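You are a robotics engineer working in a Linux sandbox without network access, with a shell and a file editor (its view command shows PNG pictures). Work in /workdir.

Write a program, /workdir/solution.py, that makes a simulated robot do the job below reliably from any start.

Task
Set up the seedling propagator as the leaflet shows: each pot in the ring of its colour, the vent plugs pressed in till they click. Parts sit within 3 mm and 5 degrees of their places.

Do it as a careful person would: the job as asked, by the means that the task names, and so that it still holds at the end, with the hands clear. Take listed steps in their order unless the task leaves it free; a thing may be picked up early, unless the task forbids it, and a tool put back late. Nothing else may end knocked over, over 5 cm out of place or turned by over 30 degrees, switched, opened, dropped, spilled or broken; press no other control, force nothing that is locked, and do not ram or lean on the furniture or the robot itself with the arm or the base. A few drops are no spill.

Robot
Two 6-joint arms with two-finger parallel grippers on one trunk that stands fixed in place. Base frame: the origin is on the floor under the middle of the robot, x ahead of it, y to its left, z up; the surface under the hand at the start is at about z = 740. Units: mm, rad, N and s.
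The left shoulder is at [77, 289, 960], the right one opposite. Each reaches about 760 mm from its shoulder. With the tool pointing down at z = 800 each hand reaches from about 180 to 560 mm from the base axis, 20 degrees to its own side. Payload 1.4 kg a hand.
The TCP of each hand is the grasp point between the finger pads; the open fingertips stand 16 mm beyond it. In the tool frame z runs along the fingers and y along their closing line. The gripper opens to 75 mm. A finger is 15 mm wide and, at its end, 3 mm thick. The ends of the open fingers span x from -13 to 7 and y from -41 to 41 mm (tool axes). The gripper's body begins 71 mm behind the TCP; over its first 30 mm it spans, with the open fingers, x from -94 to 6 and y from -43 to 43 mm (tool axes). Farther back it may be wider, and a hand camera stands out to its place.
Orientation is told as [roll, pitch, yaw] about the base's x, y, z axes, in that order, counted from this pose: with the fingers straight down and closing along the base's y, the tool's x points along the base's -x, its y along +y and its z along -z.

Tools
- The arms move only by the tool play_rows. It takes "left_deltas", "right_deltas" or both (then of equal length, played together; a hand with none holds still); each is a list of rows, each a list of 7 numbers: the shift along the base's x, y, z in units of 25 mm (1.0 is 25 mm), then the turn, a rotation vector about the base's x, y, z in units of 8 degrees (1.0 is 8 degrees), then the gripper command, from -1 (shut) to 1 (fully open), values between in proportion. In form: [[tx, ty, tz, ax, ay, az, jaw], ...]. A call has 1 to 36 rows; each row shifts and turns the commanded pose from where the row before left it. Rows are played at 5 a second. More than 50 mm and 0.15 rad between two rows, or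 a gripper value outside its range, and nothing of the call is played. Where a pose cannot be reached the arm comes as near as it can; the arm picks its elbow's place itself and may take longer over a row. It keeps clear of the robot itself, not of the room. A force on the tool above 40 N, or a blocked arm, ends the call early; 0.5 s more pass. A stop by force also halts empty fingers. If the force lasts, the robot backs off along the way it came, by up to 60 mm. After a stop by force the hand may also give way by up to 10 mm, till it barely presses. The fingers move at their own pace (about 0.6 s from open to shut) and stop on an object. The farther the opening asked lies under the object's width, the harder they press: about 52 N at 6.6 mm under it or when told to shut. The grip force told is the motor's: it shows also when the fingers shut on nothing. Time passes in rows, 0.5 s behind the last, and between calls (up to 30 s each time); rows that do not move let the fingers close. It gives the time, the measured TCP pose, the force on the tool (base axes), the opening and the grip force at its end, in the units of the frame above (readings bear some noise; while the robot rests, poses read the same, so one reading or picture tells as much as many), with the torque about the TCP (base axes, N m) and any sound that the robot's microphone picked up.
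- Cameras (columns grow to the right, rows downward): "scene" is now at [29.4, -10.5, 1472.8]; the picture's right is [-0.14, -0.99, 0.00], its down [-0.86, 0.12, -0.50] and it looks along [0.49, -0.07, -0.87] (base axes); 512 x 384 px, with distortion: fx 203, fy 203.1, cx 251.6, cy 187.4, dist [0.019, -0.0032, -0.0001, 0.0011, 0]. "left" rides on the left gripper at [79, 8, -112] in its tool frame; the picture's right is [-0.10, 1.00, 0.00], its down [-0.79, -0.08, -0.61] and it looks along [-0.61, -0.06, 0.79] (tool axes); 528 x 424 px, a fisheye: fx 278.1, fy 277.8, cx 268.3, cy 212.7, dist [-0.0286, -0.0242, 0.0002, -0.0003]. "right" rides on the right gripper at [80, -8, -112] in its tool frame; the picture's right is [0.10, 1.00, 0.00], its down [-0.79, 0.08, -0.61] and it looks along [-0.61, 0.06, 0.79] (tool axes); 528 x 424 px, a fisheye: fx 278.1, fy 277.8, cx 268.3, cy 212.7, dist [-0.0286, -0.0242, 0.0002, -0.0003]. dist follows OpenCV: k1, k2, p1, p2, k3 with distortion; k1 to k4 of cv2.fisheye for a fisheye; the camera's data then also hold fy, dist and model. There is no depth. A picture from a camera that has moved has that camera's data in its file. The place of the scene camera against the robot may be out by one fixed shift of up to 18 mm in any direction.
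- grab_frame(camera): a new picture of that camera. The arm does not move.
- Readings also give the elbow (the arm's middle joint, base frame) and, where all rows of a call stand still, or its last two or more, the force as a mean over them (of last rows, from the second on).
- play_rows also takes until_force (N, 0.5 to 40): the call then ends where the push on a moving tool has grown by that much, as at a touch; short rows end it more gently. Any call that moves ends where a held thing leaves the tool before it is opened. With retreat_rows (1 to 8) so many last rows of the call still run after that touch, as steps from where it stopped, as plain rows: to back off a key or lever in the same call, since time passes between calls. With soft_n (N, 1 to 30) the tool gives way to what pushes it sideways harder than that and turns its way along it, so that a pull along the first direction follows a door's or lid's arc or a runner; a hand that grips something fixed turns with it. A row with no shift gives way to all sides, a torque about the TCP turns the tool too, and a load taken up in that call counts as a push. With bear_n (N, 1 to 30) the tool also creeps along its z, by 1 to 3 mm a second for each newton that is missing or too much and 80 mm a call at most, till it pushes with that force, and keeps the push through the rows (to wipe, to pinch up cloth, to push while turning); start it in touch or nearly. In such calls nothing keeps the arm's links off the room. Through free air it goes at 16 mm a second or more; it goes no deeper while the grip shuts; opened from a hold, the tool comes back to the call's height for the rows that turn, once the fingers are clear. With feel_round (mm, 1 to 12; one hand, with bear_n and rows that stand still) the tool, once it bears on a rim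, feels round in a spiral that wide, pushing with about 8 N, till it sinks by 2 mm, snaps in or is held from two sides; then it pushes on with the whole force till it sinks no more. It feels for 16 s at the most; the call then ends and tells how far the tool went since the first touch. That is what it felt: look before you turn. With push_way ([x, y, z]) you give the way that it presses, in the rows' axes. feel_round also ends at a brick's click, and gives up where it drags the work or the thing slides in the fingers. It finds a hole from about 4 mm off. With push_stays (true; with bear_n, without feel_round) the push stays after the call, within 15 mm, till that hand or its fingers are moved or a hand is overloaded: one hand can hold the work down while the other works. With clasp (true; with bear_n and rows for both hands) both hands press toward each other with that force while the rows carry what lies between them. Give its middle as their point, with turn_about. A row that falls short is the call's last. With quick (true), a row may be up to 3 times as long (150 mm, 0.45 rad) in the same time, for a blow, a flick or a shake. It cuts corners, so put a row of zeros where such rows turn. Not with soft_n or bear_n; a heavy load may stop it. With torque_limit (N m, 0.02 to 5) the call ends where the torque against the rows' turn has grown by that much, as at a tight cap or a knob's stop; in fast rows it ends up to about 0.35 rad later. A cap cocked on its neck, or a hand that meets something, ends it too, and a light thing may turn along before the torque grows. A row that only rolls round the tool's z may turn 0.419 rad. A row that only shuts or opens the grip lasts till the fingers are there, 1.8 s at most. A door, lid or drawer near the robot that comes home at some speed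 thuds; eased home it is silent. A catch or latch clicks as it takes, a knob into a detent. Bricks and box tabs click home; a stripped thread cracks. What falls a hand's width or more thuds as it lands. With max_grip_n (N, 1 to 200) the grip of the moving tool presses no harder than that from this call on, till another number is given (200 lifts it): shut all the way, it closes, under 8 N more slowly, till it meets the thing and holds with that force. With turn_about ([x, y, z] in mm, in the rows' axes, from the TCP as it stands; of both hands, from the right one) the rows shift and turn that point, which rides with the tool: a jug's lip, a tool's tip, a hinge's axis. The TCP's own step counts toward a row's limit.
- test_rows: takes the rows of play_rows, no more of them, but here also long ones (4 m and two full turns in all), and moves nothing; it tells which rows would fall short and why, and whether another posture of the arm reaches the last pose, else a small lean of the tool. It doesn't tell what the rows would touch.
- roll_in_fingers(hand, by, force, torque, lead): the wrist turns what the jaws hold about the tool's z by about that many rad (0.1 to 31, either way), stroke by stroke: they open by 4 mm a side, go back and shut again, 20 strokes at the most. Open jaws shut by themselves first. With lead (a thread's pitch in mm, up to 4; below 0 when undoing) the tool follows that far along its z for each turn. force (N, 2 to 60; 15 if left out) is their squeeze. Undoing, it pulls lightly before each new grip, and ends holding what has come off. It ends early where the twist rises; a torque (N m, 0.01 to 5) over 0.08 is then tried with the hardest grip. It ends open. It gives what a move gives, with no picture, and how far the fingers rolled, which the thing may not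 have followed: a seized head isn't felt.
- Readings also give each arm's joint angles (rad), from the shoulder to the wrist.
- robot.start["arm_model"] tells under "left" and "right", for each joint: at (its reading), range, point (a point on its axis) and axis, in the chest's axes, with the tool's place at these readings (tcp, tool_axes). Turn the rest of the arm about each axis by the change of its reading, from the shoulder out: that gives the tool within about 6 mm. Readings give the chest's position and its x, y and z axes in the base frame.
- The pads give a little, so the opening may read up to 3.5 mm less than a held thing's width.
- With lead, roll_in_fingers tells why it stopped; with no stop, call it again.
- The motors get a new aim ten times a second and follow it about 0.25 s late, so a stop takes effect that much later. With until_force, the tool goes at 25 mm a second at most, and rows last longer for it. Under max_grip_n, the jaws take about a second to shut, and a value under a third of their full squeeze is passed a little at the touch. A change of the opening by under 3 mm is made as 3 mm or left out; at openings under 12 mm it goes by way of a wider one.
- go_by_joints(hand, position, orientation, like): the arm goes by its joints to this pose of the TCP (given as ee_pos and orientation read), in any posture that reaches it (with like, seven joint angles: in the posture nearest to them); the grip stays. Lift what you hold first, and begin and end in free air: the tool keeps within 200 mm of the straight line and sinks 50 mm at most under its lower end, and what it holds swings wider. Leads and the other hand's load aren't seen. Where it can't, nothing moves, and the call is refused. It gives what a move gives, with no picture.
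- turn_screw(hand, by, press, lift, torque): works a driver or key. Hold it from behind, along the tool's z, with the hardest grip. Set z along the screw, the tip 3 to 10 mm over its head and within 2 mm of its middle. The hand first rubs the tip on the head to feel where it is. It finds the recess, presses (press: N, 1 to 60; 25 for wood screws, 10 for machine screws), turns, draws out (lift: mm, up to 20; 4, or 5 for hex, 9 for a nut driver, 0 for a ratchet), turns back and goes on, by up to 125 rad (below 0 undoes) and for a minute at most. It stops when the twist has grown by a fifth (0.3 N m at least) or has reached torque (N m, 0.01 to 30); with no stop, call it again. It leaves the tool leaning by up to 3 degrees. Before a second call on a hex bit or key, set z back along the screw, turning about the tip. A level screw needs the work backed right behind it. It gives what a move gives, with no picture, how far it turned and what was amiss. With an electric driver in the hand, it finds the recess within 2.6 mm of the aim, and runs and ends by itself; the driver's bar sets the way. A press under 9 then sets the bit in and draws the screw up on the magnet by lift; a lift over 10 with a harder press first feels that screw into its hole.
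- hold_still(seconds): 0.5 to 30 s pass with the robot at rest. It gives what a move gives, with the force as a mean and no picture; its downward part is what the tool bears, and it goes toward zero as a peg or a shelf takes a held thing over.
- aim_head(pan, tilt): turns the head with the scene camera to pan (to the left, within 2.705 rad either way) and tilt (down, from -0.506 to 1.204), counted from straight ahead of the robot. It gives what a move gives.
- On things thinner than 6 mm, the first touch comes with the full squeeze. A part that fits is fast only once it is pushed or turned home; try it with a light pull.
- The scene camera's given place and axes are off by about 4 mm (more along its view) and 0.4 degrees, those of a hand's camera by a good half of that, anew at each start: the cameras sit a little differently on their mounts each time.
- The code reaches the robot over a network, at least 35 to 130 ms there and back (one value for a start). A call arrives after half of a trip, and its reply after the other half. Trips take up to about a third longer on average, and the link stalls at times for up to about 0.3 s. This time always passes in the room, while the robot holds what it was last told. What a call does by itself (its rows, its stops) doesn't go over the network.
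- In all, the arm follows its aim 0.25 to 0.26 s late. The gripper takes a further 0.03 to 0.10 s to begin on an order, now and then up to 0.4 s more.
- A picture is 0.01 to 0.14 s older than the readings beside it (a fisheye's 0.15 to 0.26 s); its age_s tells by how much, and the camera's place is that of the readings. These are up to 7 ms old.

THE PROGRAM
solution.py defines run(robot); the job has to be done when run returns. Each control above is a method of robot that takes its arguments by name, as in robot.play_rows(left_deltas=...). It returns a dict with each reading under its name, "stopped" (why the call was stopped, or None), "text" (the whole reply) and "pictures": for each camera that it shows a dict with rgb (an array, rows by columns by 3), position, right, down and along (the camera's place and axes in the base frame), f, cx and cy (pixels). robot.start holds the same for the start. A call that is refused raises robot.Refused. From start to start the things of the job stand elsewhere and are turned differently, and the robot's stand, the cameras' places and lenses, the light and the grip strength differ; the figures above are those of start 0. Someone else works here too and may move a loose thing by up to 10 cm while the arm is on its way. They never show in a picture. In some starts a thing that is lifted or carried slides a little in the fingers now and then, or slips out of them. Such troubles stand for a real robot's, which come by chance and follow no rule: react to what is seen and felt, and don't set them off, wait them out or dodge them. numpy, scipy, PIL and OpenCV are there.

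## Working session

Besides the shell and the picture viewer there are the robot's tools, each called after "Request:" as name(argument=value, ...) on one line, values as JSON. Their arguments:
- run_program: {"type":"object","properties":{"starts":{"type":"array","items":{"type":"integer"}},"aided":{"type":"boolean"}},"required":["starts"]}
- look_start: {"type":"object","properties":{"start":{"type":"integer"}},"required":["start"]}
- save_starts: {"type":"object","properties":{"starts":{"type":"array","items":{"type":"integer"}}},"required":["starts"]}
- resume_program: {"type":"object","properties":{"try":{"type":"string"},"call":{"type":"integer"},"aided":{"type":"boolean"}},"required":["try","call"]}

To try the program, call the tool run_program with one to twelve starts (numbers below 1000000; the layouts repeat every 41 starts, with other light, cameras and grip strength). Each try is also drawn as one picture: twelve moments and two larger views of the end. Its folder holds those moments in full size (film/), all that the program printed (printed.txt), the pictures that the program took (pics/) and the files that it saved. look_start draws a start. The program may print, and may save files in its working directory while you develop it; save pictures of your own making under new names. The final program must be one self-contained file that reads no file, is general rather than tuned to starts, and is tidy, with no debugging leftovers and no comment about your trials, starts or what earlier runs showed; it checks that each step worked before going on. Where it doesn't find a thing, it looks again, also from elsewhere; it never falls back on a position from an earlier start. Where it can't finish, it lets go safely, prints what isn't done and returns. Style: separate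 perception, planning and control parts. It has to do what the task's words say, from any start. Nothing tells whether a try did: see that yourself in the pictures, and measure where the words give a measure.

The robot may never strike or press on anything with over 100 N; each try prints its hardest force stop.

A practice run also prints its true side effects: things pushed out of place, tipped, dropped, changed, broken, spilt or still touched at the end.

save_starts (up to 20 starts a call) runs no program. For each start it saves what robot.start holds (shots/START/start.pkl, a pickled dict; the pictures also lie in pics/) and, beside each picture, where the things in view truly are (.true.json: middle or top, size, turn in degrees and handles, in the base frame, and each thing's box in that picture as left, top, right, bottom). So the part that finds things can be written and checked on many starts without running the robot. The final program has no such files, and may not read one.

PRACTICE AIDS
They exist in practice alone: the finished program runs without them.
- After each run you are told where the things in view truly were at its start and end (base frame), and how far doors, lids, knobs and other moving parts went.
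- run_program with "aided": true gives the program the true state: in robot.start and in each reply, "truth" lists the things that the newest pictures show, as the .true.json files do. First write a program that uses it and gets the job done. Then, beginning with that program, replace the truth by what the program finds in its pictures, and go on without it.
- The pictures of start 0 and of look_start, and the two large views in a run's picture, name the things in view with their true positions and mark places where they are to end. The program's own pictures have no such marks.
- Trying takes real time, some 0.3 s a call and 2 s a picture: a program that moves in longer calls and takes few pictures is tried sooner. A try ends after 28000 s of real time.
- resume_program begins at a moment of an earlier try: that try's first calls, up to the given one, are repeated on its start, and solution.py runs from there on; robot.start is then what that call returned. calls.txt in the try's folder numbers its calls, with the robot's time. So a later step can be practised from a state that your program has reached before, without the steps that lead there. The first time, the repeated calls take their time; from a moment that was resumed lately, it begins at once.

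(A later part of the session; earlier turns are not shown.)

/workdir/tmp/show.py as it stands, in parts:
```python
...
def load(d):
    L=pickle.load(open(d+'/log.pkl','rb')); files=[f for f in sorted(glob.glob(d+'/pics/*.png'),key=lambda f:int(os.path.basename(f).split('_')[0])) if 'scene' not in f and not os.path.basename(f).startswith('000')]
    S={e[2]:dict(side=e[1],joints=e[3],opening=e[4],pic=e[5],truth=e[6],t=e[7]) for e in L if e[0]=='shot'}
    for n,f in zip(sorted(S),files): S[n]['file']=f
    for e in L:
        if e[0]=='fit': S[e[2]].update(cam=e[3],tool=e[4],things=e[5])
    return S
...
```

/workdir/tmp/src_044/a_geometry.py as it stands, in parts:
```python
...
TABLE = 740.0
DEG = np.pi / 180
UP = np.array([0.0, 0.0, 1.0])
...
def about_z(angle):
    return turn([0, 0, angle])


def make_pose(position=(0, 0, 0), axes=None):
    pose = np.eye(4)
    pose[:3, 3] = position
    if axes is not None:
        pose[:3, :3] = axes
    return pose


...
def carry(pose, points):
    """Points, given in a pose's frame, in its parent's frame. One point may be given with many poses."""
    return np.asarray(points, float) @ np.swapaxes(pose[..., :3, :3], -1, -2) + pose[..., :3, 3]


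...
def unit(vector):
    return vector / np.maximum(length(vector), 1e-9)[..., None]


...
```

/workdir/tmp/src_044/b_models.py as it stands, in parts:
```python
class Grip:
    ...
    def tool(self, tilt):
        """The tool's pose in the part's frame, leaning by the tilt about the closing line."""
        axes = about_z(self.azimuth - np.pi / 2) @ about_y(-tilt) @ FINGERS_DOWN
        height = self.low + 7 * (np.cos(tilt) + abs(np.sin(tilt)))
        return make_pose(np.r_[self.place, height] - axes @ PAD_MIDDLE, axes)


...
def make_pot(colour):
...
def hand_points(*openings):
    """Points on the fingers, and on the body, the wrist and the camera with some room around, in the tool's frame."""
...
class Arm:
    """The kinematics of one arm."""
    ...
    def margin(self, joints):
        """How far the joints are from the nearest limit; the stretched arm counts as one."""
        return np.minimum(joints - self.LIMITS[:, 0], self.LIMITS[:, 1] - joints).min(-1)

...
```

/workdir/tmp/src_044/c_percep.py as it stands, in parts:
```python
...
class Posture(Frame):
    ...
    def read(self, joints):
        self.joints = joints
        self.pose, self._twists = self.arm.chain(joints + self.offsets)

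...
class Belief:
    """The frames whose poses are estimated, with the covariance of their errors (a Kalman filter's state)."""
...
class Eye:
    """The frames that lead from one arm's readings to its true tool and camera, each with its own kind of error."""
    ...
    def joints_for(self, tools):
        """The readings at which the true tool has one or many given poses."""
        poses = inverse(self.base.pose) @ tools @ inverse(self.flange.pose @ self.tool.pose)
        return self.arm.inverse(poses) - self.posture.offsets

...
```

Request:
run_program(starts=[262,30,31,32,33,34])

```text
start 262: the program ran to its end; ended at 812 s after 499 calls; force stops 0; side effects: none; picture: runs/045_start262/film.png
truly, at the start (base frame, mm): green water tray middle [401.0, -156.0, 757.0], turned -90.0 degrees; grey pot rack middle [575.0, -302.0, 762.0], turned -177.0 degrees; clear dome middle [570.0, 215.0, 790.0], turned 88.0 degrees; orange seedling pot middle [481.0, -417.0, 774.0], turned 73.0 degrees; white seedling pot middle [335.0, -341.0, 773.0], turned 109.0 degrees; blue seedling pot middle [284.0, -217.0, 774.0], turned 78.0 degrees; yellow seedling pot middle [583.0, -86.0, 773.0], turned -159.0 degrees; black gauge tube middle [262.0, -117.0, 762.0], turned -44.0 degrees; orange float middle [334.0, 68.0, 773.0], turned 117.0 degrees; red vent plug middle [259.0, 184.0, 750.0], turned 111.0 degrees; red vent plug middle [419.0, 71.0, 750.0], turned -36.0 degrees; sealed seedling dish middle [345.0, 370.0, 748.0], turned 90.0 degrees; moss brick middle [465.0, 370.0, 748.0], turned -2.0 degrees
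truly, at the end (base frame, mm): green water tray middle [400.0, -156.0, 757.0], turned -90.0 degrees; grey pot rack middle [402.0, -156.0, 766.0], turned -90.0 degrees; clear dome middle [401.0, -156.0, 816.0], turned 90.0 degrees; orange seedling pot middle [373.0, -100.0, 778.0], turned 118.0 degrees; white seedling pot middle [374.0, -212.0, 777.0], turned 110.0 degrees; blue seedling pot middle [428.0, -98.0, 778.0], turned 63.0 degrees; yellow seedling pot middle [428.0, -211.0, 777.0], turned -144.0 degrees; black gauge tube middle [401.0, -156.0, 766.0], turned -108.0 degrees; orange float middle [402.0, -156.0, 781.0], turned 87.0 degrees; red vent plug middle [401.0, -211.0, 848.0], turned 36.0 degrees; red vent plug middle [401.0, -101.0, 848.0], turned -52.0 degrees; white seedling box right front ear middle [317.0, 463.0, 741.0], turned to -0.0 degrees (shut 90.0, open 0.0); sealed seedling dish middle [345.0, 370.0, 748.0], turned 90.0 degrees; white seedling box inner wall middle [272.0, 570.0, 741.0], turned to 0.0 degrees (shut 90.0, open 0.0); white seedling box wall top middle [295.0, 570.0, 741.0], turned to -0.0 degrees (shut 90.0, open 0.0); white seedling box front wall middle [319.0, 570.0, 741.0], turned to -0.0 degrees (shut 90.0, open 0.0)
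truly, parts that move: white seedling box right front ear turns from 90 (shut) to 0 (open) degrees: -0 at the start, -0 to -0 on the way, -0 at the end; white seedling box inner wall turns from 90 (shut) to 0 (open) degrees: 0 at the start, 0 to 0 on the way, 0 at the end; white seedling box wall top turns from 90 (shut) to 0 (open) degrees: -0 at the start, -0 to -0 on the way, -0 at the end; white seedling box front wall turns from 90 (shut) to 0 (open) degrees: -0 at the start, -0 to -0 on the way, -0 at the end; white seedling box right side turns from 90 (shut) to 0 (open) degrees: 0 at the start, 0 to 0 on the way, 0 at the end; white seedling box right back ear turns from 90 (shut) to 0 (open) degrees: 0 at the start, 0 to 0 on the way, 0 at the end; white seedling box right lid wing turns from 90 (shut) to 0 (open) degrees: 0 at the start, 0 to 0 on the way, 0 at the end
The propagator is set up.

start 30: the program ran to its end; ended at 808 s after 466 calls; force stops 0; side effects: none; picture: runs/045_start30/film.png
truly, at the start (base frame, mm): green water tray middle [508.0, 29.0, 757.0], turned 64.0 degrees; grey pot rack middle [581.0, -266.0, 762.0], turned 71.0 degrees; clear dome middle [640.0, 310.0, 790.0], turned 172.0 degrees; orange seedling pot middle [339.0, -51.0, 774.0], turned -125.0 degrees; white seedling pot middle [328.0, 16.0, 773.0], turned -89.0 degrees; blue seedling pot middle [321.0, -308.0, 774.0], turned 101.0 degrees; yellow seedling pot middle [397.0, -295.0, 773.0], turned -32.0 degrees; black gauge tube middle [429.0, 204.0, 762.0], turned 168.0 degrees; orange float middle [241.0, 148.0, 773.0], turned 96.0 degrees; red vent plug middle [324.0, 272.0, 750.0], turned 110.0 degrees; red vent plug middle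 [347.0, 110.0, 750.0], turned 62.0 degrees; sealed seedling dish middle [345.0, 470.0, 748.0], turned 90.0 degrees
truly, at the end (base frame, mm): green water tray middle [467.0, 18.0, 757.0], turned 90.0 degrees; grey pot rack middle [466.0, 19.0, 766.0], turned 90.0 degrees; clear dome middle [467.0, 18.0, 816.0], turned 90.0 degrees; orange seedling pot middle [494.0, -37.0, 778.0], turned -156.0 degrees; white seedling pot middle [494.0, 75.0, 777.0], turned -75.0 degrees; blue seedling pot middle [439.0, -38.0, 778.0], turned 145.0 degrees; yellow seedling pot middle [440.0, 76.0, 777.0], turned 28.0 degrees; black gauge tube middle [467.0, 18.0, 766.0], turned 166.0 degrees; orange float middle [466.0, 18.0, 781.0], turned 35.0 degrees; red vent plug middle [467.0, 73.0, 848.0], turned 95.0 degrees; red vent plug middle [466.0, -37.0, 848.0], turned 105.0 degrees; sealed seedling dish middle [345.0, 470.0, 748.0], turned 90.0 degrees; white seedling box right front ear middle [317.0, 563.0, 741.0], turned to -0.0 degrees (shut 90.0, open 0.0); white seedling box right side middle [406.0, 563.0, 741.0], turned to 0.0 degrees (shut 90.0, open 0.0); moss brick middle [465.0, 470.0, 748.0], turned -2.0 degrees; white seedling box inner wall middle [272.0, 670.0, 741.0], turned to 0.0 degrees (shut 90.0, open 0.0)
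truly, parts that move: white seedling box right front ear turns from 90 (shut) to 0 (open) degrees: -0 at the start, -0 to -0 on the way, -0 at the end; white seedling box right side turns from 90 (shut) to 0 (open) degrees: 0 at the start, 0 to 0 on the way, 0 at the end; white seedling box inner wall turns from 90 (shut) to 0 (open) degrees: 0 at the start, 0 to 0 on the way, 0 at the end; white seedling box right back ear turns from 90 (shut) to 0 (open) degrees: 0 at the start, 0 to 0 on the way, 0 at the end; white seedling box right lid wing turns from 90 (shut) to 0 (open) degrees: 0 at the start, 0 to 0 on the way, 0 at the end
The propagator is set up.

start 31: the program ran to its end; ended at 702 s after 430 calls; force stops 0; side effects: none; picture: runs/045_start31/film.png
truly, at the start (base frame, mm): green water tray middle [430.0, -230.0, 757.0], turned 3.0 degrees; grey pot rack middle [563.0, -424.0, 762.0], turned 65.0 degrees; clear dome middle [458.0, 86.0, 790.0], turned 113.0 degrees; orange seedling pot middle [264.0, -360.0, 774.0], turned 76.0 degrees; white seedling pot middle [480.0, -100.0, 773.0], turned -152.0 degrees; blue seedling pot middle [298.0, -449.0, 774.0], turned 42.0 degrees; yellow seedling pot middle [605.0, -212.0, 773.0], turned -155.0 degrees; black gauge tube middle [552.0, -121.0, 762.0], turned 23.0 degrees; orange float middle [393.0, -61.0, 773.0], turned 120.0 degrees; red vent plug middle [252.0, 9.0, 750.0], turned 118.0 degrees; red vent plug middle [372.0, -110.0, 750.0], turned 40.0 degrees; sealed seedling dish middle [345.0, 320.0, 748.0], turned 90.0 degrees; moss brick middle [465.0, 320.0, 748.0], turned -2.0 degrees; white seedling box right front ear middle [317.0, 413.0, 741.0], turned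 to -0.0 degrees (shut 90.0, open 0.0); white seedling box right side middle [406.0, 413.0, 741.0], turned to 0.0 degrees (shut 90.0, open 0.0)
truly, at the end (base frame, mm): green water tray middle [430.0, -230.0, 757.0], turned 3.0 degrees; grey pot rack middle [430.0, -230.0, 766.0], turned -177.0 degrees; clear dome middle [429.0, -230.0, 816.0], turned -177.0 degrees; orange seedling pot middle [485.0, -200.0, 778.0], turned 168.0 degrees; white seedling pot middle [372.0, -207.0, 777.0], turned -90.0 degrees; blue seedling pot middle [488.0, -252.0, 778.0], turned 45.0 degrees; yellow seedling pot middle [376.0, -259.0, 777.0], turned 178.0 degrees; black gauge tube middle [430.0, -231.0, 766.0], turned -54.0 degrees; orange float middle [429.0, -231.0, 781.0], turned 108.0 degrees; red vent plug middle [484.0, -228.0, 848.0], turned 32.0 degrees; red vent plug middle [374.0, -233.0, 848.0], turned -17.0 degrees; white seedling box right front ear middle [317.0, 413.0, 741.0], turned to -0.0 degrees (shut 90.0, open 0.0); white seedling box inner wall middle [272.0, 520.0, 741.0], turned to 0.0 degrees (shut 90.0, open 0.0); white seedling box wall top middle [295.0, 520.0, 741.0], turned to -0.0 degrees (shut 90.0, open 0.0); white seedling box front wall middle [319.0, 520.0, 741.0], turned to -0.0 degrees (shut 90.0, open 0.0); sealed seedling dish middle [345.0, 320.0, 748.0], turned 90.0 degrees
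truly, parts that move: white seedling box right front ear turns from 90 (shut) to 0 (open) degrees: -0 at the start, -0 to -0 on the way, -0 at the end; white seedling box right side turns from 90 (shut) to 0 (open) degrees: 0 at the start, 0 to 0 on the way, 0 at the end; white seedling box inner wall turns from 90 (shut) to 0 (open) degrees: 0 at the start, 0 to 0 on the way, 0 at the end; white seedling box wall top turns from 90 (shut) to 0 (open) degrees: -0 at the start, -0 to -0 on the way, -0 at the end; white seedling box front wall turns from 90 (shut) to 0 (open) degrees: -0 at the start, -0 to -0 on the way, -0 at the end; white seedling box right back ear turns from 90 (shut) to 0 (open) degrees: 0 at the start, 0 to 0 on the way, 0 at the end; white seedling box right lid wing turns from 90 (shut) to 0 (open) degrees: 0 at the start, 0 to 0 on the way, 0 at the end
The propagator is set up.

start 32: the program ran to its end; ended at 811 s after 473 calls; force stops 0; side effects: none; picture: runs/045_start32/film.png
truly, at the start (base frame, mm): green water tray middle [346.0, -135.0, 757.0], turned 6.0 degrees; grey pot rack middle [435.0, -449.0, 762.0], turned 110.0 degrees; clear dome middle [545.0, 21.0, 790.0], turned -89.0 degrees; orange seedling pot middle [307.0, -305.0, 774.0], turned -43.0 degrees; white seedling pot middle [285.0, -384.0, 773.0], turned -79.0 degrees; blue seedling pot middle [426.0, -263.0, 774.0], turned -71.0 degrees; yellow seedling pot middle [427.0, 50.0, 773.0], turned 87.0 degrees; black gauge tube middle [304.0, 1.0, 762.0], turned 100.0 degrees; orange float middle [253.0, 43.0, 773.0], turned 94.0 degrees; red vent plug middle [314.0, 200.0, 750.0], turned 41.0 degrees; red vent plug middle [271.0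, 281.0, 750.0], turned -125.0 degrees; sealed seedling dish middle [295.0, 370.0, 748.0], turned 90.0 degrees; moss brick middle [415.0, 370.0, 748.0], turned -2.0 degrees; white seedling box right side middle [356.0, 463.0, 741.0], turned to 0.0 degrees (shut 90.0, open 0.0); white seedling box right front ear middle [267.0, 463.0, 741.0], turned to -0.0 degrees (shut 90.0, open 0.0)
truly, at the end (base frame, mm): green water tray middle [346.0, -135.0, 757.0], turned 6.0 degrees; grey pot rack middle [347.0, -136.0, 766.0], turned -174.0 degrees; clear dome middle [346.0, -135.0, 816.0], turned -175.0 degrees; orange seedling pot middle [400.0, -103.0, 778.0], turned 38.0 degrees; white seedling pot middle [290.0, -115.0, 777.0], turned 63.0 degrees; blue seedling pot middle [405.0, -157.0, 778.0], turned 9.0 degrees; yellow seedling pot middle [296.0, -168.0, 777.0], turned 138.0 degrees; black gauge tube middle [347.0, -137.0, 766.0], turned 133.0 degrees; orange float middle [347.0, -137.0, 781.0], turned 24.0 degrees; red vent plug middle [401.0, -131.0, 848.0], turned 1.0 degrees; red vent plug middle [291.0, -140.0, 848.0], turned -106.0 degrees; white seedling box right front ear middle [267.0, 463.0, 741.0], turned to -0.0 degrees (shut 90.0, open 0.0); sealed seedling dish middle [295.0, 370.0, 748.0], turned 90.0 degrees; white seedling box right side middle [356.0, 463.0, 741.0], turned to 0.0 degrees (shut 90.0, open 0.0); white seedling box inner wall middle [221.0, 570.0, 741.0], turned to 0.0 degrees (shut 90.0, open 0.0); white seedling box wall top middle [245.0, 570.0, 741.0], turned to -0.0 degrees (shut 90.0, open 0.0)
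truly, parts that move: white seedling box right side turns from 90 (shut) to 0 (open) degrees: 0 at the start, 0 to 0 on the way, 0 at the end; white seedling box right front ear turns from 90 (shut) to 0 (open) degrees: -0 at the start, -0 to -0 on the way, -0 at the end; white seedling box inner wall turns from 90 (shut) to 0 (open) degrees: 0 at the start, 0 to 0 on the way, 0 at the end; white seedling box wall top turns from 90 (shut) to 0 (open) degrees: -0 at the start, -0 to -0 on the way, -0 at the end; white seedling box right back ear turns from 90 (shut) to 0 (open) degrees: 0 at the start, 0 to 0 on the way, 0 at the end; white seedling box right lid wing turns from 90 (shut) to 0 (open) degrees: 0 at the start, 0 to 0 on the way, 0 at the end
The propagator is set up.

start 33: the program ran to its end; ended at 1161 s after 612 calls; force stops 0; side effects: none; picture: runs/045_start33/film.png
truly, at the start (base frame, mm): green water tray middle [511.0, 15.0, 757.0], turned -93.0 degrees; grey pot rack middle [584.0, -359.0, 762.0], turned -179.0 degrees; clear dome middle [666.0, 118.0, 790.0], turned 87.0 degrees; orange seedling pot middle [350.0, -300.0, 774.0], turned -118.0 degrees; white seedling pot middle [341.0, -88.0, 773.0], turned 64.0 degrees; blue seedling pot middle [471.0, -208.0, 774.0], turned 110.0 degrees; yellow seedling pot middle [334.0, -388.0, 773.0], turned -58.0 degrees; black gauge tube middle [319.0, 269.0, 762.0], turned -100.0 degrees; orange float middle [285.0, 26.0, 773.0], turned 107.0 degrees; red vent plug middle [309.0, 172.0, 750.0], turned -143.0 degrees; red vent plug middle [509.0, 177.0, 750.0], turned -19.0 degrees; sealed seedling dish middle [395.0, 420.0, 748.0], turned 90.0 degrees
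truly, at the end (base frame, mm): green water tray middle [511.0, 15.0, 757.0], turned -92.0 degrees; grey pot rack middle [510.0, 16.0, 766.0], turned -92.0 degrees; clear dome middle [511.0, 15.0, 816.0], turned 88.0 degrees; orange seedling pot middle [486.0, 73.0, 778.0], turned -151.0 degrees; white seedling pot middle [482.0, -40.0, 777.0], turned 62.0 degrees; blue seedling pot middle [539.0, 70.0, 778.0], turned 139.0 degrees; yellow seedling pot middle [534.0, -42.0, 777.0], turned -1.0 degrees; black gauge tube middle [511.0, 15.0, 766.0], turned -152.0 degrees; orange float middle [511.0, 14.0, 781.0], turned 135.0 degrees; red vent plug middle [509.0, -40.0, 848.0], turned -160.0 degrees; red vent plug middle [513.0, 70.0, 848.0], turned 39.0 degrees; sealed seedling dish middle [395.0, 420.0, 748.0], turned 90.0 degrees; white seedling box right front ear middle [367.0, 513.0, 741.0], turned to -0.0 degrees (shut 90.0, open 0.0); white seedling box inner wall middle [321.0, 620.0, 741.0], turned to 0.0 degrees (shut 90.0, open 0.0); white seedling box wall top middle [345.0, 620.0, 741.0], turned to -0.0 degrees (shut 90.0, open 0.0); white seedling box front wall middle [369.0, 620.0, 741.0], turned to -0.0 degrees (shut 90.0, open 0.0)
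truly, parts that move: white seedling box right front ear turns from 90 (shut) to 0 (open) degrees: -0 at the start, -0 to -0 on the way, -0 at the end; white seedling box inner wall turns from 90 (shut) to 0 (open) degrees: 0 at the start, 0 to 0 on the way, 0 at the end; white seedling box wall top turns from 90 (shut) to 0 (open) degrees: -0 at the start, -0 to -0 on the way, -0 at the end; white seedling box front wall turns from 90 (shut) to 0 (open) degrees: -0 at the start, -0 to -0 on the way, -0 at the end; white seedling box right side turns from 90 (shut) to 0 (open) degrees: 0 at the start, 0 to 0 on the way, 0 at the end; white seedling box right back ear turns from 90 (shut) to 0 (open) degrees: 0 at the start, 0 to 0 on the way, 0 at the end; white seedling box right lid wing turns from 90 (shut) to 0 (open) degrees: 0 at the start, 0 to 0 on the way, 0 at the end
Trying again: the left arm was stopped (the held thing left the tool).
Trying again: the tube is not where it was.
The propagator is set up.

start 34: the program ran to its end; ended at 522 s after 286 calls; force stops 0; side effects: none; picture: runs/045_start34/film.png
truly, at the start (base frame, mm): green water tray middle [283.0, -178.0, 757.0], turned 78.0 degrees; grey pot rack middle [515.0, -388.0, 762.0], turned -79.0 degrees; clear dome middle [502.0, 46.0, 790.0], turned -36.0 degrees; orange seedling pot middle [442.0, -239.0, 774.0], turned 42.0 degrees; white seedling pot middle [178.0, -368.0, 773.0], turned 58.0 degrees; blue seedling pot middle [301.0, -402.0, 774.0], turned 19.0 degrees; yellow seedling pot middle [211.0, -481.0, 773.0], turned 47.0 degrees; black gauge tube middle [422.0, -106.0, 762.0], turned -118.0 degrees; orange float middle [342.0, 105.0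, 773.0], turned 92.0 degrees; red vent plug middle [344.0, 20.0, 750.0], turned -157.0 degrees; red vent plug middle [244.0, 118.0, 750.0], turned -33.0 degrees; sealed seedling dish middle [295.0, 320.0, 748.0], turned 90.0 degrees; moss brick middle [415.0, 320.0, 748.0], turned -2.0 degrees
truly, at the end (base frame, mm): green water tray middle [283.0, -178.0, 757.0], turned 78.0 degrees; grey pot rack middle [282.0, -179.0, 766.0], turned -102.0 degrees; clear dome middle [502.0, 46.0, 790.0], turned -36.0 degrees; orange seedling pot middle [269.0, -118.0, 778.0], turned 61.0 degrees; white seedling pot middle [178.0, -368.0, 773.0], turned 58.0 degrees; blue seedling pot middle [320.0, -129.0, 778.0], turned 82.0 degrees; yellow seedling pot middle [299.0, -239.0, 777.0], turned 22.0 degrees; black gauge tube middle [281.0, -180.0, 766.0], turned -139.0 degrees; orange float middle [281.0, -180.0, 781.0], turned 68.0 degrees; red vent plug middle [344.0, 20.0, 750.0], turned -157.0 degrees; red vent plug middle [244.0, 118.0, 750.0], turned -33.0 degrees; white seedling box right front ear middle [267.0, 413.0, 741.0], turned to -0.0 degrees (shut 90.0, open 0.0); white seedling box inner wall middle [222.0, 520.0, 741.0], turned to 0.0 degrees (shut 90.0, open 0.0); white seedling box wall top middle [245.0, 520.0, 741.0], turned to -0.0 degrees (shut 90.0, open 0.0); white seedling box front wall middle [269.0, 520.0, 741.0], turned to -0.0 degrees (shut 90.0, open 0.0); sealed seedling dish middle [295.0, 320.0, 748.0], turned 90.0 degrees
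truly, parts that move: white seedling box right front ear turns from 90 (shut) to 0 (open) degrees: -0 at the start, -0 to -0 on the way, -0 at the end; white seedling box inner wall turns from 90 (shut) to 0 (open) degrees: 0 at the start, 0 to 0 on the way, 0 at the end; white seedling box wall top turns from 90 (shut) to 0 (open) degrees: -0 at the start, -0 to -0 on the way, -0 at the end; white seedling box front wall turns from 90 (shut) to 0 (open) degrees: -0 at the start, -0 to -0 on the way, -0 at the end; white seedling box right back ear turns from 90 (shut) to 0 (open) degrees: 0 at the start, 0 to 0 on the way, 0 at the end; white seedling box right side turns from 90 (shut) to 0 (open) degrees: 0 at the start, 0 to 0 on the way, 0 at the end; white seedling box right lid wing turns from 90 (shut) to 0 (open) degrees: 0 at the start, 0 to 0 on the way, 0 at the end; white seedling box back wall turns from 90 (shut) to 0 (open) degrees: -0 at the start, -0 to -0 on the way, -0 at the end
Stopped: there is no way to bring the white pot to its place. Not in place: white pot, dome, plug, plug.
```

View /workdir/runs/045_start34/film.png

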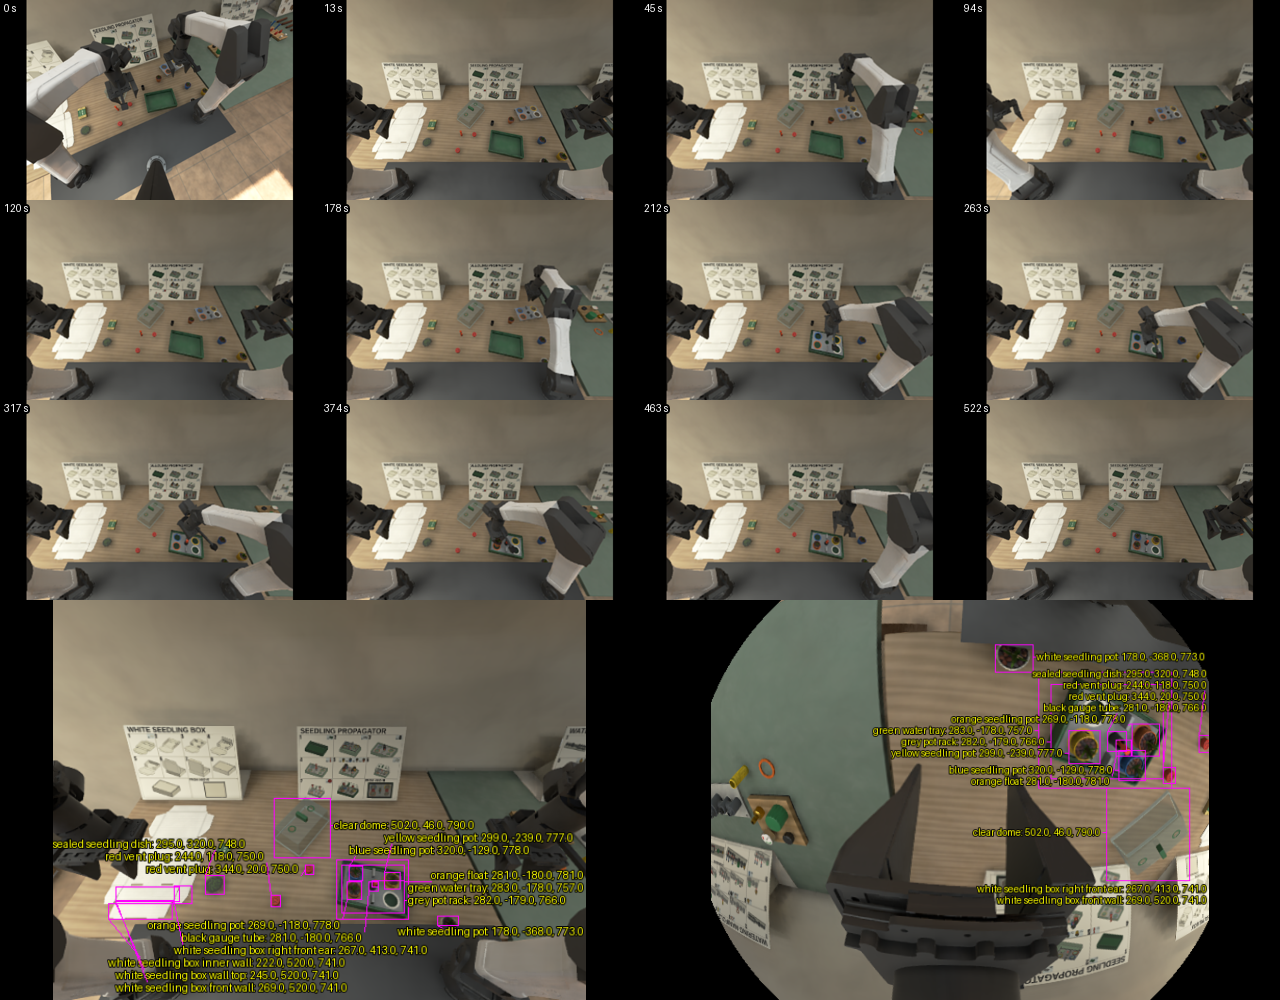

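Request:
save_starts(starts=[34])

```text
shots/34: start.pkl, pics/000_scene.true.json, pics/000_right.true.json, pics/000_left.true.json
```

```bash
cd /workdir; cat tmp/fake.py; cat tmp/deck_lie.py | head -50; ls runs/045_start34 runs/045_start34/pics | head -30
```

```text
# control-flow test: kinematic robot with dead bands, perception stubbed out
import os,sys,pickle
exec(open('/workdir/tmp/dev.py').read()); d=f'/tmp/fk{sys.argv[1]}'; os.makedirs(d,exist_ok=True); os.chdir(d); exec(open('/workdir/tmp/dbg.py').read())
class Fake:
    class Refused(Exception): pass
    def __init__(s,n):
        s.start=pickle.load(open(f'/workdir/shots/{n}/start.pkl','rb')); s.n=n; s.t=0; s.calls=0; s.pics=0
        s.cmd={a:tool_of(s.start,a) for a in('left','right')}; s.q={a:Arm(a).inverse(s.cmd[a]) for a in s.cmd}; s.op={a:75 for a in s.cmd}; s.width=0; s.low=1e9
    def reply(s):
        r=dict(time=s.t,stopped=None,text='',heard='snap' if s.click else None,pictures=s.start['pictures'])
        for a in s.cmd:
            T=Arm(a).forward(s.q[a]); r[a+'_ee_pos']=T[:3,3]; r[a+'_orientation']=Rotation.from_matrix(T[:3,:3]@FINGERS_DOWN).as_euler('xyz'); r[a+'_opening']=s.op[a]; r[a+'_joint angles']=np.insert(s.q[a],2,0); r[a+'_contact_force']=[0,0,0]
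        return r
    click=False
    def play_rows(s,left_deltas=None,right_deltas=None,**kw):
        s.calls+=1
        for a,rows in(('left',left_deltas),('right',right_deltas)):
            if rows is None: continue
            assert 1<=len(rows)<=36; A=Arm(a)
            for r in rows:
                r=np.array(r); assert length(r[:3])*25<=50 and length(r[3:6])*8*DEG<=0.15 and -1<=r[6]<=1 and np.isfinite(r).all()
                s.cmd[a]=nudged(s.cmd[a],np.r_[r[:3]*25,r[3:6]*8*DEG]); g=A.inverse(s.cmd[a])
                if A.margin(g)<-0.01: print('LIMIT',g)
                B=Hand.BAND; s.q[a]=np.clip(s.q[a],g-B,g+B); s.t+=0.2
                s.op[a]=(r[6]+1)*37.5 or s.width
        s.t+=0.6; return s.reply()
    def grab_frame(s,camera): s.pics+=1; return s.reply()
    def aim_head(s,**k): return s.reply()
    hold_still=aim_head
    def go_by_joints(s,hand,**k): print('GOBY'); s.cmd[hand]=Arm(hand).forward(s.q[hand]); return s.reply()
def _obs(self,shot):
    out={}
    for t in self.things: k=out[t]=Track(t); k.count=200; k.match=k.fill=k.seen=0.9
    self.doubted.clear()
    return out
def _survey(self,shots,least=0):
    T=truth(R.n)
    for t in self.parts:
        k=next(i for i,(n,_) in enumerate(T) if n==t.kind.name); self.attach(t,None,spread(1),T.pop(k)[1])
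def _refit(self,thing,shot,parent,poses,dev,*a,**k):
    if a: return False
    self.attach(thing,parent,dev,parent.world@poses[0]); return True
Scene.observe=_obs; Scene.survey=_survey; Scene.calibrate=lambda s,shot:True; Scene.try_slides=lambda *a:False; Scene.try_seat=lambda self,thing,shot,seat:_refit(self,thing,shot,seat.parent,[inverse(seat.parent.world)@nudged(thing.world,seat.miss(thing))],thing.spread(1,1,1,1))
_aw=View._against_wood; View._against_wood=lambda s,c:_aw(s,c) if isinstance(s,HeadView) else (np.zeros((2,2,2)),np.zeros((2,2)))
_take=Workplace.take
def take(self,move): R.width=move.grip.width; return _take(self,move)
Workplace.take=take
_press=Hand.press
def press(self,*a):
    R.click=True; r=_press(self,*a); R.click=False; return r
Hand.press=press
_lower=Hand.lower
Hand.lower=lambda s,f,m,floor,*a:_lower(s,f,m,max(floor,0),*a)
_mv=DBG.move
def mv(t,m): OUT.append(f'{t.kind.name[:2]}:{m.eye.arm.side[0]}{m.grip.width}/{round(np.degrees(np.arcsin(-m.hold[2,0])))}({m.cost:.1f})'+('' if m.seat.parent else '>')); _mv(t,m)
DBG.move=mv
import io
for n in map(int,sys.argv[1:]):
    R=Fake(n); t0=time.time(); OUT=[]; b=io.StringIO()
    with contextlib.redirect_stdout(b): run(R)
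    print(n,'sim',round(R.t),'calls',R.calls,'pics',R.pics,'cpu',round(time.time()-t0),*OUT,*[l for l in b.getvalue().splitlines() if not l.startswith(('leaflet','The prop'))],flush=True)
# planner only: can a lying part near the deck be taken at all
import sys; args=sys.argv[1:]; sys.argv=sys.argv[:1]+["lie3"]
src=open('/workdir/tmp/fake.py').read(); exec(src[:src.index('import io')])
R=Fake(11); job=Job(R); job.place.begin(); P=job.place.planner; S=job.scene
for name,k in [('tube',1),('float',1),('blue pot',1),('plug',1),('plug',2),('tube',0),('plug',0),('blue pot',0)]:
    t=[t for t in S.parts if t.kind.name==name][0]; keep=t.pose; rel=Relief(P.ground,[],None); out=[]
    for x in (175,185,195,205,220):
        n=a=b=0
        for y in (-330,-150,0,120,230):
            for yaw in range(0,360,30 if k else 360):
                p=make_pose([x,y,TABLE],about_z(yaw*DEG))@t.kind.rests[k].pose
                t.pose=shifted(p,([x,y,0]-carry(p,t.kind.hull.centre))*[1,1,0])
                c=P._start(t,Relief(P.ground,[t],t))[0]; g=holds_of(t.kind,t.rest).costs; n+=1; a+=np.isfinite(c[:,g<7]).any(); b+=np.isfinite(c).any()
        out.append(f'x{x}: {a/n:.2f}/{b/n:.2f}')
    t.pose=keep; print(name,k,*out,flush=True)
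runs/045_start34:
calls.txt
film
film.png
pics
printed.txt
solution.py

runs/045_start34/pics:
000_left.json
000_left.png
000_right.json
000_right.png
000_scene.json
000_scene.png
006_scene.json
006_scene.png
009_left.json
009_left.png
011_left.json
011_left.png
014_left.json
014_left.png
016_left.json
016_left.png
019_left.json
019_left.png
021_right.json
021_right.png
024_right.json
```

```bash
cd /workdir; cat tmp/dev.py; echo ----; head -40 tmp/selfcol.py; echo ----; head -30 tmp/selfhit.py; echo; cat build.py; ls shots | sort -n | tr '\n' ' '
```

```text
import os,glob,pickle,json,sys,time
for _f in sorted(glob.glob(os.environ.get('SRC','/workdir/src')+'/[a-z]_*.py')): exec(compile(open(_f).read(),_f,'exec'))
sys.path.insert(0,'/workdir/tmp'); from mont import mont
np.set_printoptions(precision=2,suppress=True,linewidth=170)
LAY=pickle.load(open('/workdir/tmp/layouts.pkl','rb'))
NAMES={'green water tray':'tray','grey pot rack':'rack','clear dome':'dome','black gauge tube':'tube','orange float':'float','red vent plug':'plug',**{c+' seedling pot':c+' pot' for c in RINGS}}
def truth(s): return [(NAMES[t['name']],make_pose([*t['centre'][:2],740],about_z(t['yaw']*DEG))) for t in LAY[s%41] if t['name'] in NAMES]
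def cam_of(p): return make_pose(p['position'],turn(turn_vector(np.array([p['right'],p['down'],p['along']],float).T)))
def tool_of(r,s): return make_pose(r[s+'_ee_pos'],Rotation.from_euler('xyz',r[s+'_orientation']).as_matrix()@FINGERS_DOWN)
def dots(rgb,uvs,scale=2,box=None):
    im=cv2.resize(rgb.astype(np.uint8)[...,::-1],None,fx=scale,fy=scale,interpolation=cv2.INTER_CUBIC)
    for uv,col in uvs:
        for u in uv:
            if np.all(np.abs(u)<2000): cv2.circle(im,tuple(np.round(((u+0.5)*scale-0.5)*16).astype(int)),10,col,-1,cv2.LINE_AA,4)
    if box is not None: im=im[max(0,int(box[1]*scale)):int(box[3]*scale),max(0,int(box[0]*scale)):int(box[2]*scale)]
    return im
----
exec(open('/workdir/tmp/dev.py').read())
import re,collections
P=pickle.load(open('runs/014_start11/probe.pkl','rb'))
D=[]; why=collections.Counter()
for side,poses,r in P:
    t=r['text']; m=re.search(r'\(row (\d+): ([^;]*);',t)
    first=int(m.group(1))-1 if m else 99
    if m: why[m.group(2)]+=1
    elif 'every' not in t: why[t[:60]]+=1; continue
    for k in range(0,min(first+1,len(poses))): D.append((side,poses[k],k==first,m.group(2) if m else ''))
print(why)
H=hand_points(60)
rows=[]
for side,T,bad,w in D:
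    A=Arm(side); W=carry(T,H); j=A.inverse(T)
    plate=np.maximum(W[:,0]-160,W[:,2]-860); plate=np.where(np.abs(W[:,1])<460,plate,99)
    rad=length(W[:,:2]-A.base[:2])
    base=np.maximum(rad-50,W[:,2]-1000)
    rows.append((bad,plate.min(),base.min(),plate.argmin(),base.argmin(),*j,*carry(T,[87,0,-122])))
R=np.array(rows,float); B=R[R[:,0]>0]; G=R[R[:,0]==0]
print(len(B),len(G),len(H))
np.set_printoptions(precision=1)
print('good: min plate',np.percentile(G[:,1],[0,0.1,1,3]),'base',np.percentile(G[:,2],[0,0.1,1,3]))
print('bad plate',np.percentile(B[:,1],[5,25,50,75,90,95,100]))
o=B[B[:,1]>4]; print(len(o)); print(o[np.argsort(o[:,2])][::max(1,len(o)//40)])
np.set_printoptions(threshold=10000,linewidth=200)
o=B[B[:,1]>9]; print(o)
for mp,mb in ((10,10),(10,25),(12,30),(15,35)):
    print(mp,mb,'missed',((B[:,1]>mp)&(B[:,2]>mb)).sum(),'lost good',((G[:,1]<=mp)|(G[:,2]<=mb)).mean())
# how near the parts come to the robot in the known layouts
for s in range(30):
    t=truth(s); print(s,[(n,p[:2,3].round()) for n,p in t if p[0,3]<250],end=' | ')
----
exec(open('/workdir/tmp/dev.py').read())
import re
def frames(A,q):
    point,axes,P=A.base,np.eye(3),[]
    ways = np.array([[0, 0, -A.sign], [0, 1, 0], [0, 1, 0], [0, 1, 0], [0, 0, A.sign], [-A.sign, 0, 0]]); links = [[A.SHOULDER, 0, 0], [0, 0, A.UPPER], A.FORE, [A.WRIST, 0, 0], [0, 0, 0], A.FLANGE @ A.TOOL]
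    for a,w,l in zip(q-np.array([0,0,1,0,1,0])*np.pi/2,ways,links): axes=axes@turn(a*w); point=point+axes@l; P.append(make_pose(point,axes))
    return P
R=[]
for d in sorted(glob.glob('runs/01[5-9]*')+glob.glob('runs/02[0-9]*')):
    try: L=pickle.load(open(d+'/log.pkl','rb'))
    except Exception: continue
    hits=[float(l.split()[0]) for l in open(d+'/dbg.txt') if 'forearm leant' in l]
    for e in L:
        if e[0]!='play': continue
        A=Arm(e[1]); F=frames(A,e[3]); T=A.forward(e[3]); cam=carry(T,[79,0,-112]); loc=carry(inverse(F[2]),cam)
        R.append((any(abs(e[7]-h)<0.06 for h in hits),*loc,*e[3][3:],carry(T,[-94,0,-71])[2],e[3][0],int(d[5:8]),int(d.split('start')[1]),e[7]))
R=np.array(R); print(R[R[:,0]>0])
d=np.hypot(R[:,2],R[:,3]); k=np.argsort(d); print(R[k[:200:14]])
print(R[np.argsort(R[:,7])[:200:20]]); print(R[np.argsort(-R[:,8])[:300:30]])

import glob,sys
src=''.join(open(f).read() for f in sorted(glob.glob('/workdir/src/[a-z]_*.py')))
if len(sys.argv)>1 and sys.argv[1]=='final':
    src=''.join(l for l in src.splitlines(True) if not l.rstrip().endswith('# dbg'))
else:
    src+=open('/workdir/tmp/dbg.py').read()
    for f in sys.argv[1:]: src+=open(f).read()
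compile(src,'solution.py','exec'); open('/workdir/solution.py','w').write(src); print(len(src.splitlines()),'lines')
0 1 2 3 4 5 6 7 8 9 10 11 12 13 14 15 16 17 18 19 20 21 22 23 24 25 26 27 28 29 34 123 124 125 126 127 128 129 130 131 132 133 134 135 136 137 138 139 140 141 142 143 144 145 146 147 148 149 150 151 152 164 165 166 167 168 169 170 171 172 173 174 175 176 177 178 179 180 181 182 183 184 185 186 187 188 189 190 191 192 193 
```

```bash
cd /workdir; export OMP_NUM_THREADS=1 OPENBLAS_NUM_THREADS=1; ls runs/045_start34/pics/*.png | sed -n 1,32p | xargs -n1 basename | tr '\n' ' '; cat tmp/mont.py; python - <<'EOF'
import json,glob,numpy as np
for n in list(range(30))+[34]:
    fs=glob.glob(f'/workdir/shots/{n}/pics/*.true.json')
    T={}
    for f in fs:
        j=json.load(open(f)); j=j if isinstance(j,list) else j.get('things',j)
        for t in j: T[t['name']+str(t['centre'][:2] if 'plug' in t['name'] else '')]=t
    d=[t for t in T.values() if 'dish' in t['name']]
    k=[t for t in T.values() if any(w in t['name'] for w in('seedling pot','gauge tube','float','vent plug'))]
    if not k: continue
    m=min(k,key=lambda t:t['centre'][0])
    print(n, d[0]['centre'][:2] if d else None, m['name'],m['centre'][:2], m['centre'][0]-d[0]['centre'][0] if d else '')
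EOF
```

```text
000_left.png 000_right.png 000_scene.png 006_scene.png 009_left.png 011_left.png 014_left.png 016_left.png 019_left.png 021_right.png 024_right.png 026_right.png 029_right.png 032_right.png 035_left.png 037_left.png 040_left.png 042_left.png 045_left.png 047_left.png 050_left.png 052_right.png 055_right.png 057_right.png 060_right.png 062_right.png 065_right.png 067_right.png 070_right.png 073_right.png 076_right.png 078_right.png import sys, cv2, numpy as np
def mont(files, cols, scale=1.0, out='tmp/m.png', crop=None):
    ims=[]
    for f in files:
        im=cv2.imread(f) if isinstance(f,str) else f
        if crop: im=im[crop[1]:crop[3],crop[0]:crop[2]]
        im=cv2.resize(im,None,fx=scale,fy=scale,interpolation=cv2.INTER_CUBIC)
        ims.append(im)
    h=max(i.shape[0] for i in ims); w=max(i.shape[1] for i in ims)
    rows=(len(ims)+cols-1)//cols
    M=np.zeros((rows*h,cols*w,3),np.uint8)
    for k,i in enumerate(ims):
        r,c=divmod(k,cols); M[r*h:r*h+i.shape[0],c*w:c*w+i.shape[1]]=i
    cv2.imwrite(out,M)
if __name__=='__main__':
    mont(sys.argv[4:],int(sys.argv[1]),float(sys.argv[2]),sys.argv[3])
0 [345.0, 420.0] orange seedling pot [284.0, -409.0] -61.0
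1 [445.0, 270.0] red vent plug [360.0, -76.0] -85.0
2 [345.0, 270.0] orange float [256.0, -91.0] -89.0
3 [295.0, 470.0] orange seedling pot [218.0, -24.0] -77.0
4 [295.0, 370.0] black gauge tube [201.0, -56.0] -94.0
5 [495.0, 320.0] black gauge tube [398.0, -42.0] -97.0
6 [345.0, 320.0] orange float [271.0, 2.0] -74.0
7 [345.0, 370.0] black gauge tube [246.0, -205.0] -99.0
8 [445.0, 320.0] black gauge tube [370.0, 124.0] -75.0
9 [345.0, 470.0] red vent plug [262.0, 303.0] -83.0
10 [295.0, 470.0] red vent plug [207.0, 120.0] -88.0
11 [295.0, 420.0] red vent plug [219.0, 73.0] -76.0
12 [345.0, 270.0] white seedling pot [245.0, -58.0] -100.0
13 [445.0, 320.0] orange float [386.0, 34.0] -59.0
14 [395.0, 420.0] orange float [343.0, 57.0] -52.0
15 [495.0, 470.0] red vent plug [396.0, -5.0] -99.0
16 [345.0, 370.0] red vent plug [259.0, 184.0] -86.0
17 [345.0, 320.0] red vent plug [296.0, 150.0] -49.0
18 [345.0, 320.0] orange float [271.0, 4.0] -74.0
19 [345.0, 420.0] orange float [270.0, 123.0] -75.0
20 [345.0, 320.0] black gauge tube [272.0, -223.0] -73.0
21 [345.0, 420.0] blue seedling pot [225.0, -277.0] -120.0
22 [445.0, 370.0] orange seedling pot [364.0, -430.0] -81.0
23 [395.0, 420.0] red vent plug [291.0, 177.0] -104.0
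24 [345.0, 370.0] red vent plug [278.0, 190.0] -67.0
25 [395.0, 470.0] blue seedling pot [260.0, 37.0] -135.0
26 [445.0, 270.0] red vent plug [401.0, -168.0] -44.0
27 [395.0, 320.0] orange float [334.0, -9.0] -61.0
28 [295.0, 370.0] orange float [195.0, -14.0] -100.0
29 [295.0, 270.0] orange seedling pot [202.0, -539.0] -93.0
34 [295.0, 320.0] white seedling pot [178.0, -368.0] -117.0
```

```bash
cd /workdir; export OMP_NUM_THREADS=1 OPENBLAS_NUM_THREADS=1; cat > tmp/near.py <<'EOF'
exec(open('/workdir/tmp/dev.py').read())
B=Belief(); E=Eye(Arm('right'),make_pose([80,-8,-112]),B)
kind=make_pot('white'); g=kind.rests[0].grips[0]
x,y=map(float,sys.argv[1:3])
print('tilt yaw | margin raised | camera xyz slant | deck gap(open) lowest | joints')
for tilt in range(-60,31,10):
  for yaw in range(-120,121,20):
    T=make_pose([x,y,TABLE],about_z((yaw+90)*DEG))@g.tool(tilt*DEG)
    j=E.joints_for(T); m=E.arm.margin(j)
    if m<0.02: continue
    W=carry(T,hand_points(42,60)); gap=np.maximum(W[:,0]-161,np.maximum(W[:,2]-860,840-W[:,2])).min()
    if gap<2: continue
    cam=carry(T,[80,-8,-112]); sl=np.degrees(np.arccos(unit(cam-T[:3,3])[2]))
    print(tilt,yaw,'|',round(m,2),round(E.arm.margin(E.joints_for(make_pose(45*UP)@T)),2),'|',cam.round(),round(sl),'|',round(gap),round(W[:,2].min()),round(W[W[:,2]<875,0].min()),'|',j)
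EOF
python tmp/near.py 178 -368; python tmp/mont.py 3 0.8 tmp/m.png runs/045_start34/pics/{029,032,052,062,065,067}_right.png
```

```text
tilt yaw | margin raised | camera xyz slant | deck gap(open) lowest | joints
-60 -60 | 0.28 0.18 | [ 203. -428.  907.] 25 | 11 725 145 | [-0.82  1.06  1.86  1.26  1.37  0.12]
-60 -40 | 0.23 0.14 | [ 222. -416.  907.] 25 | 21 725 149 | [-0.62  1.08  1.81  1.3   1.5   0.04]
-60 -20 | 0.23 0.14 | [ 236. -398.  907.] 25 | 37 725 158 | [-0.43  1.08  1.81  1.3   1.64 -0.04]
-60 0 | 0.28 0.18 | [ 242. -376.  907.] 25 | 43 725 168 | [-0.23  1.06  1.86  1.26  1.77 -0.12]
-60 20 | 0.36 0.25 | [ 241. -353.  907.] 25 | 37 725 158 | [-0.03  1.02  1.96  1.18  1.9  -0.2 ]
-60 40 | 0.48 0.36 | [ 232. -333.  907.] 25 | 21 725 149 | [ 0.17  0.98  2.09  1.05  2.02 -0.28]
-60 60 | 0.64 0.51 | [ 217. -316.  907.] 25 | 11 725 145 | [ 0.38  0.93  2.26  0.89  2.13 -0.37]
-50 -60 | 0.42 0.3 | [ 192. -408.  917.] 15 | 3 744 144 | [-0.81  0.89  2.    1.11  1.39  0.16]
-50 -40 | 0.38 0.26 | [ 204. -401.  917.] 15 | 15 744 149 | [-0.62  0.91  1.95  1.15  1.51  0.05]
-50 -20 | 0.38 0.26 | [ 214. -390.  917.] 15 | 32 744 157 | [-0.43  0.91  1.95  1.15  1.63 -0.05]
-50 0 | 0.42 0.3 | [ 219. -376.  917.] 15 | 40 744 168 | [-0.24  0.89  2.    1.11  1.75 -0.15]
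-50 20 | 0.5 0.37 | [ 219. -361.  917.] 15 | 32 744 157 | [-0.05  0.85  2.09  1.03  1.87 -0.26]
-50 40 | 0.62 0.47 | [ 215. -348.  917.] 15 | 15 744 149 | [ 0.15  0.8   2.22  0.91  1.98 -0.37]
-50 60 | 0.67 0.61 | [ 206. -336.  917.] 15 | 3 744 144 | [ 0.35  0.74  2.39  0.76  2.09 -0.49]
-40 -40 | 0.53 0.38 | [ 186. -385.  922.] 6 | 7 764 149 | [-0.61  0.74  2.1   1.01  1.52  0.06]
-40 -20 | 0.53 0.38 | [ 191. -381.  922.] 6 | 26 764 157 | [-0.43  0.74  2.1   1.01  1.62 -0.06]
-40 0 | 0.57 0.42 | [ 195. -376.  922.] 6 | 37 764 168 | [-0.25  0.72  2.14  0.97  1.73 -0.19]
-40 20 | 0.64 0.48 | [ 196. -370.  922.] 6 | 26 764 157 | [-0.07  0.68  2.23  0.89  1.84 -0.33]
-40 40 | 0.7 0.57 | [ 196. -363.  922.] 6 | 7 764 149 | [ 0.11  0.62  2.35  0.78  1.93 -0.47]
-30 -20 | 0.68 0.51 | [ 167. -373.  922.] 6 | 19 768 158 | [-0.44  0.56  2.24  0.86  1.62 -0.08]
-30 0 | 0.71 0.54 | [ 170. -376.  922.] 6 | 31 768 168 | [-0.27  0.54  2.28  0.82  1.71 -0.24]
-30 20 | 0.69 0.59 | [ 173. -378.  922.] 6 | 19 768 158 | [-0.1   0.5   2.36  0.76  1.79 -0.4 ]
-20 -20 | 0.66 0.63 | [ 144. -364.  918.] 16 | 10 769 158 | [-0.45  0.39  2.39  0.71  1.6  -0.09]
-20 0 | 0.63 0.65 | [ 145. -376.  918.] 16 | 24 769 169 | [-0.3   0.37  2.43  0.68  1.67 -0.28]
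-20 20 | 0.56 0.61 | [ 150. -387.  918.] 16 | 10 769 158 | [-0.15  0.32  2.49  0.63  1.74 -0.48]
-10 0 | 0.48 0.55 | [ 121. -376.  909.] 26 | 18 769 170 | [-0.34  0.19  2.57  0.54  1.63 -0.33]
0 0 | 0.34 0.43 | [  99. -376.  896.] 36 | 6 769 167 | [-0.4   0.01  2.71  0.42  1.57 -0.4 ]
```

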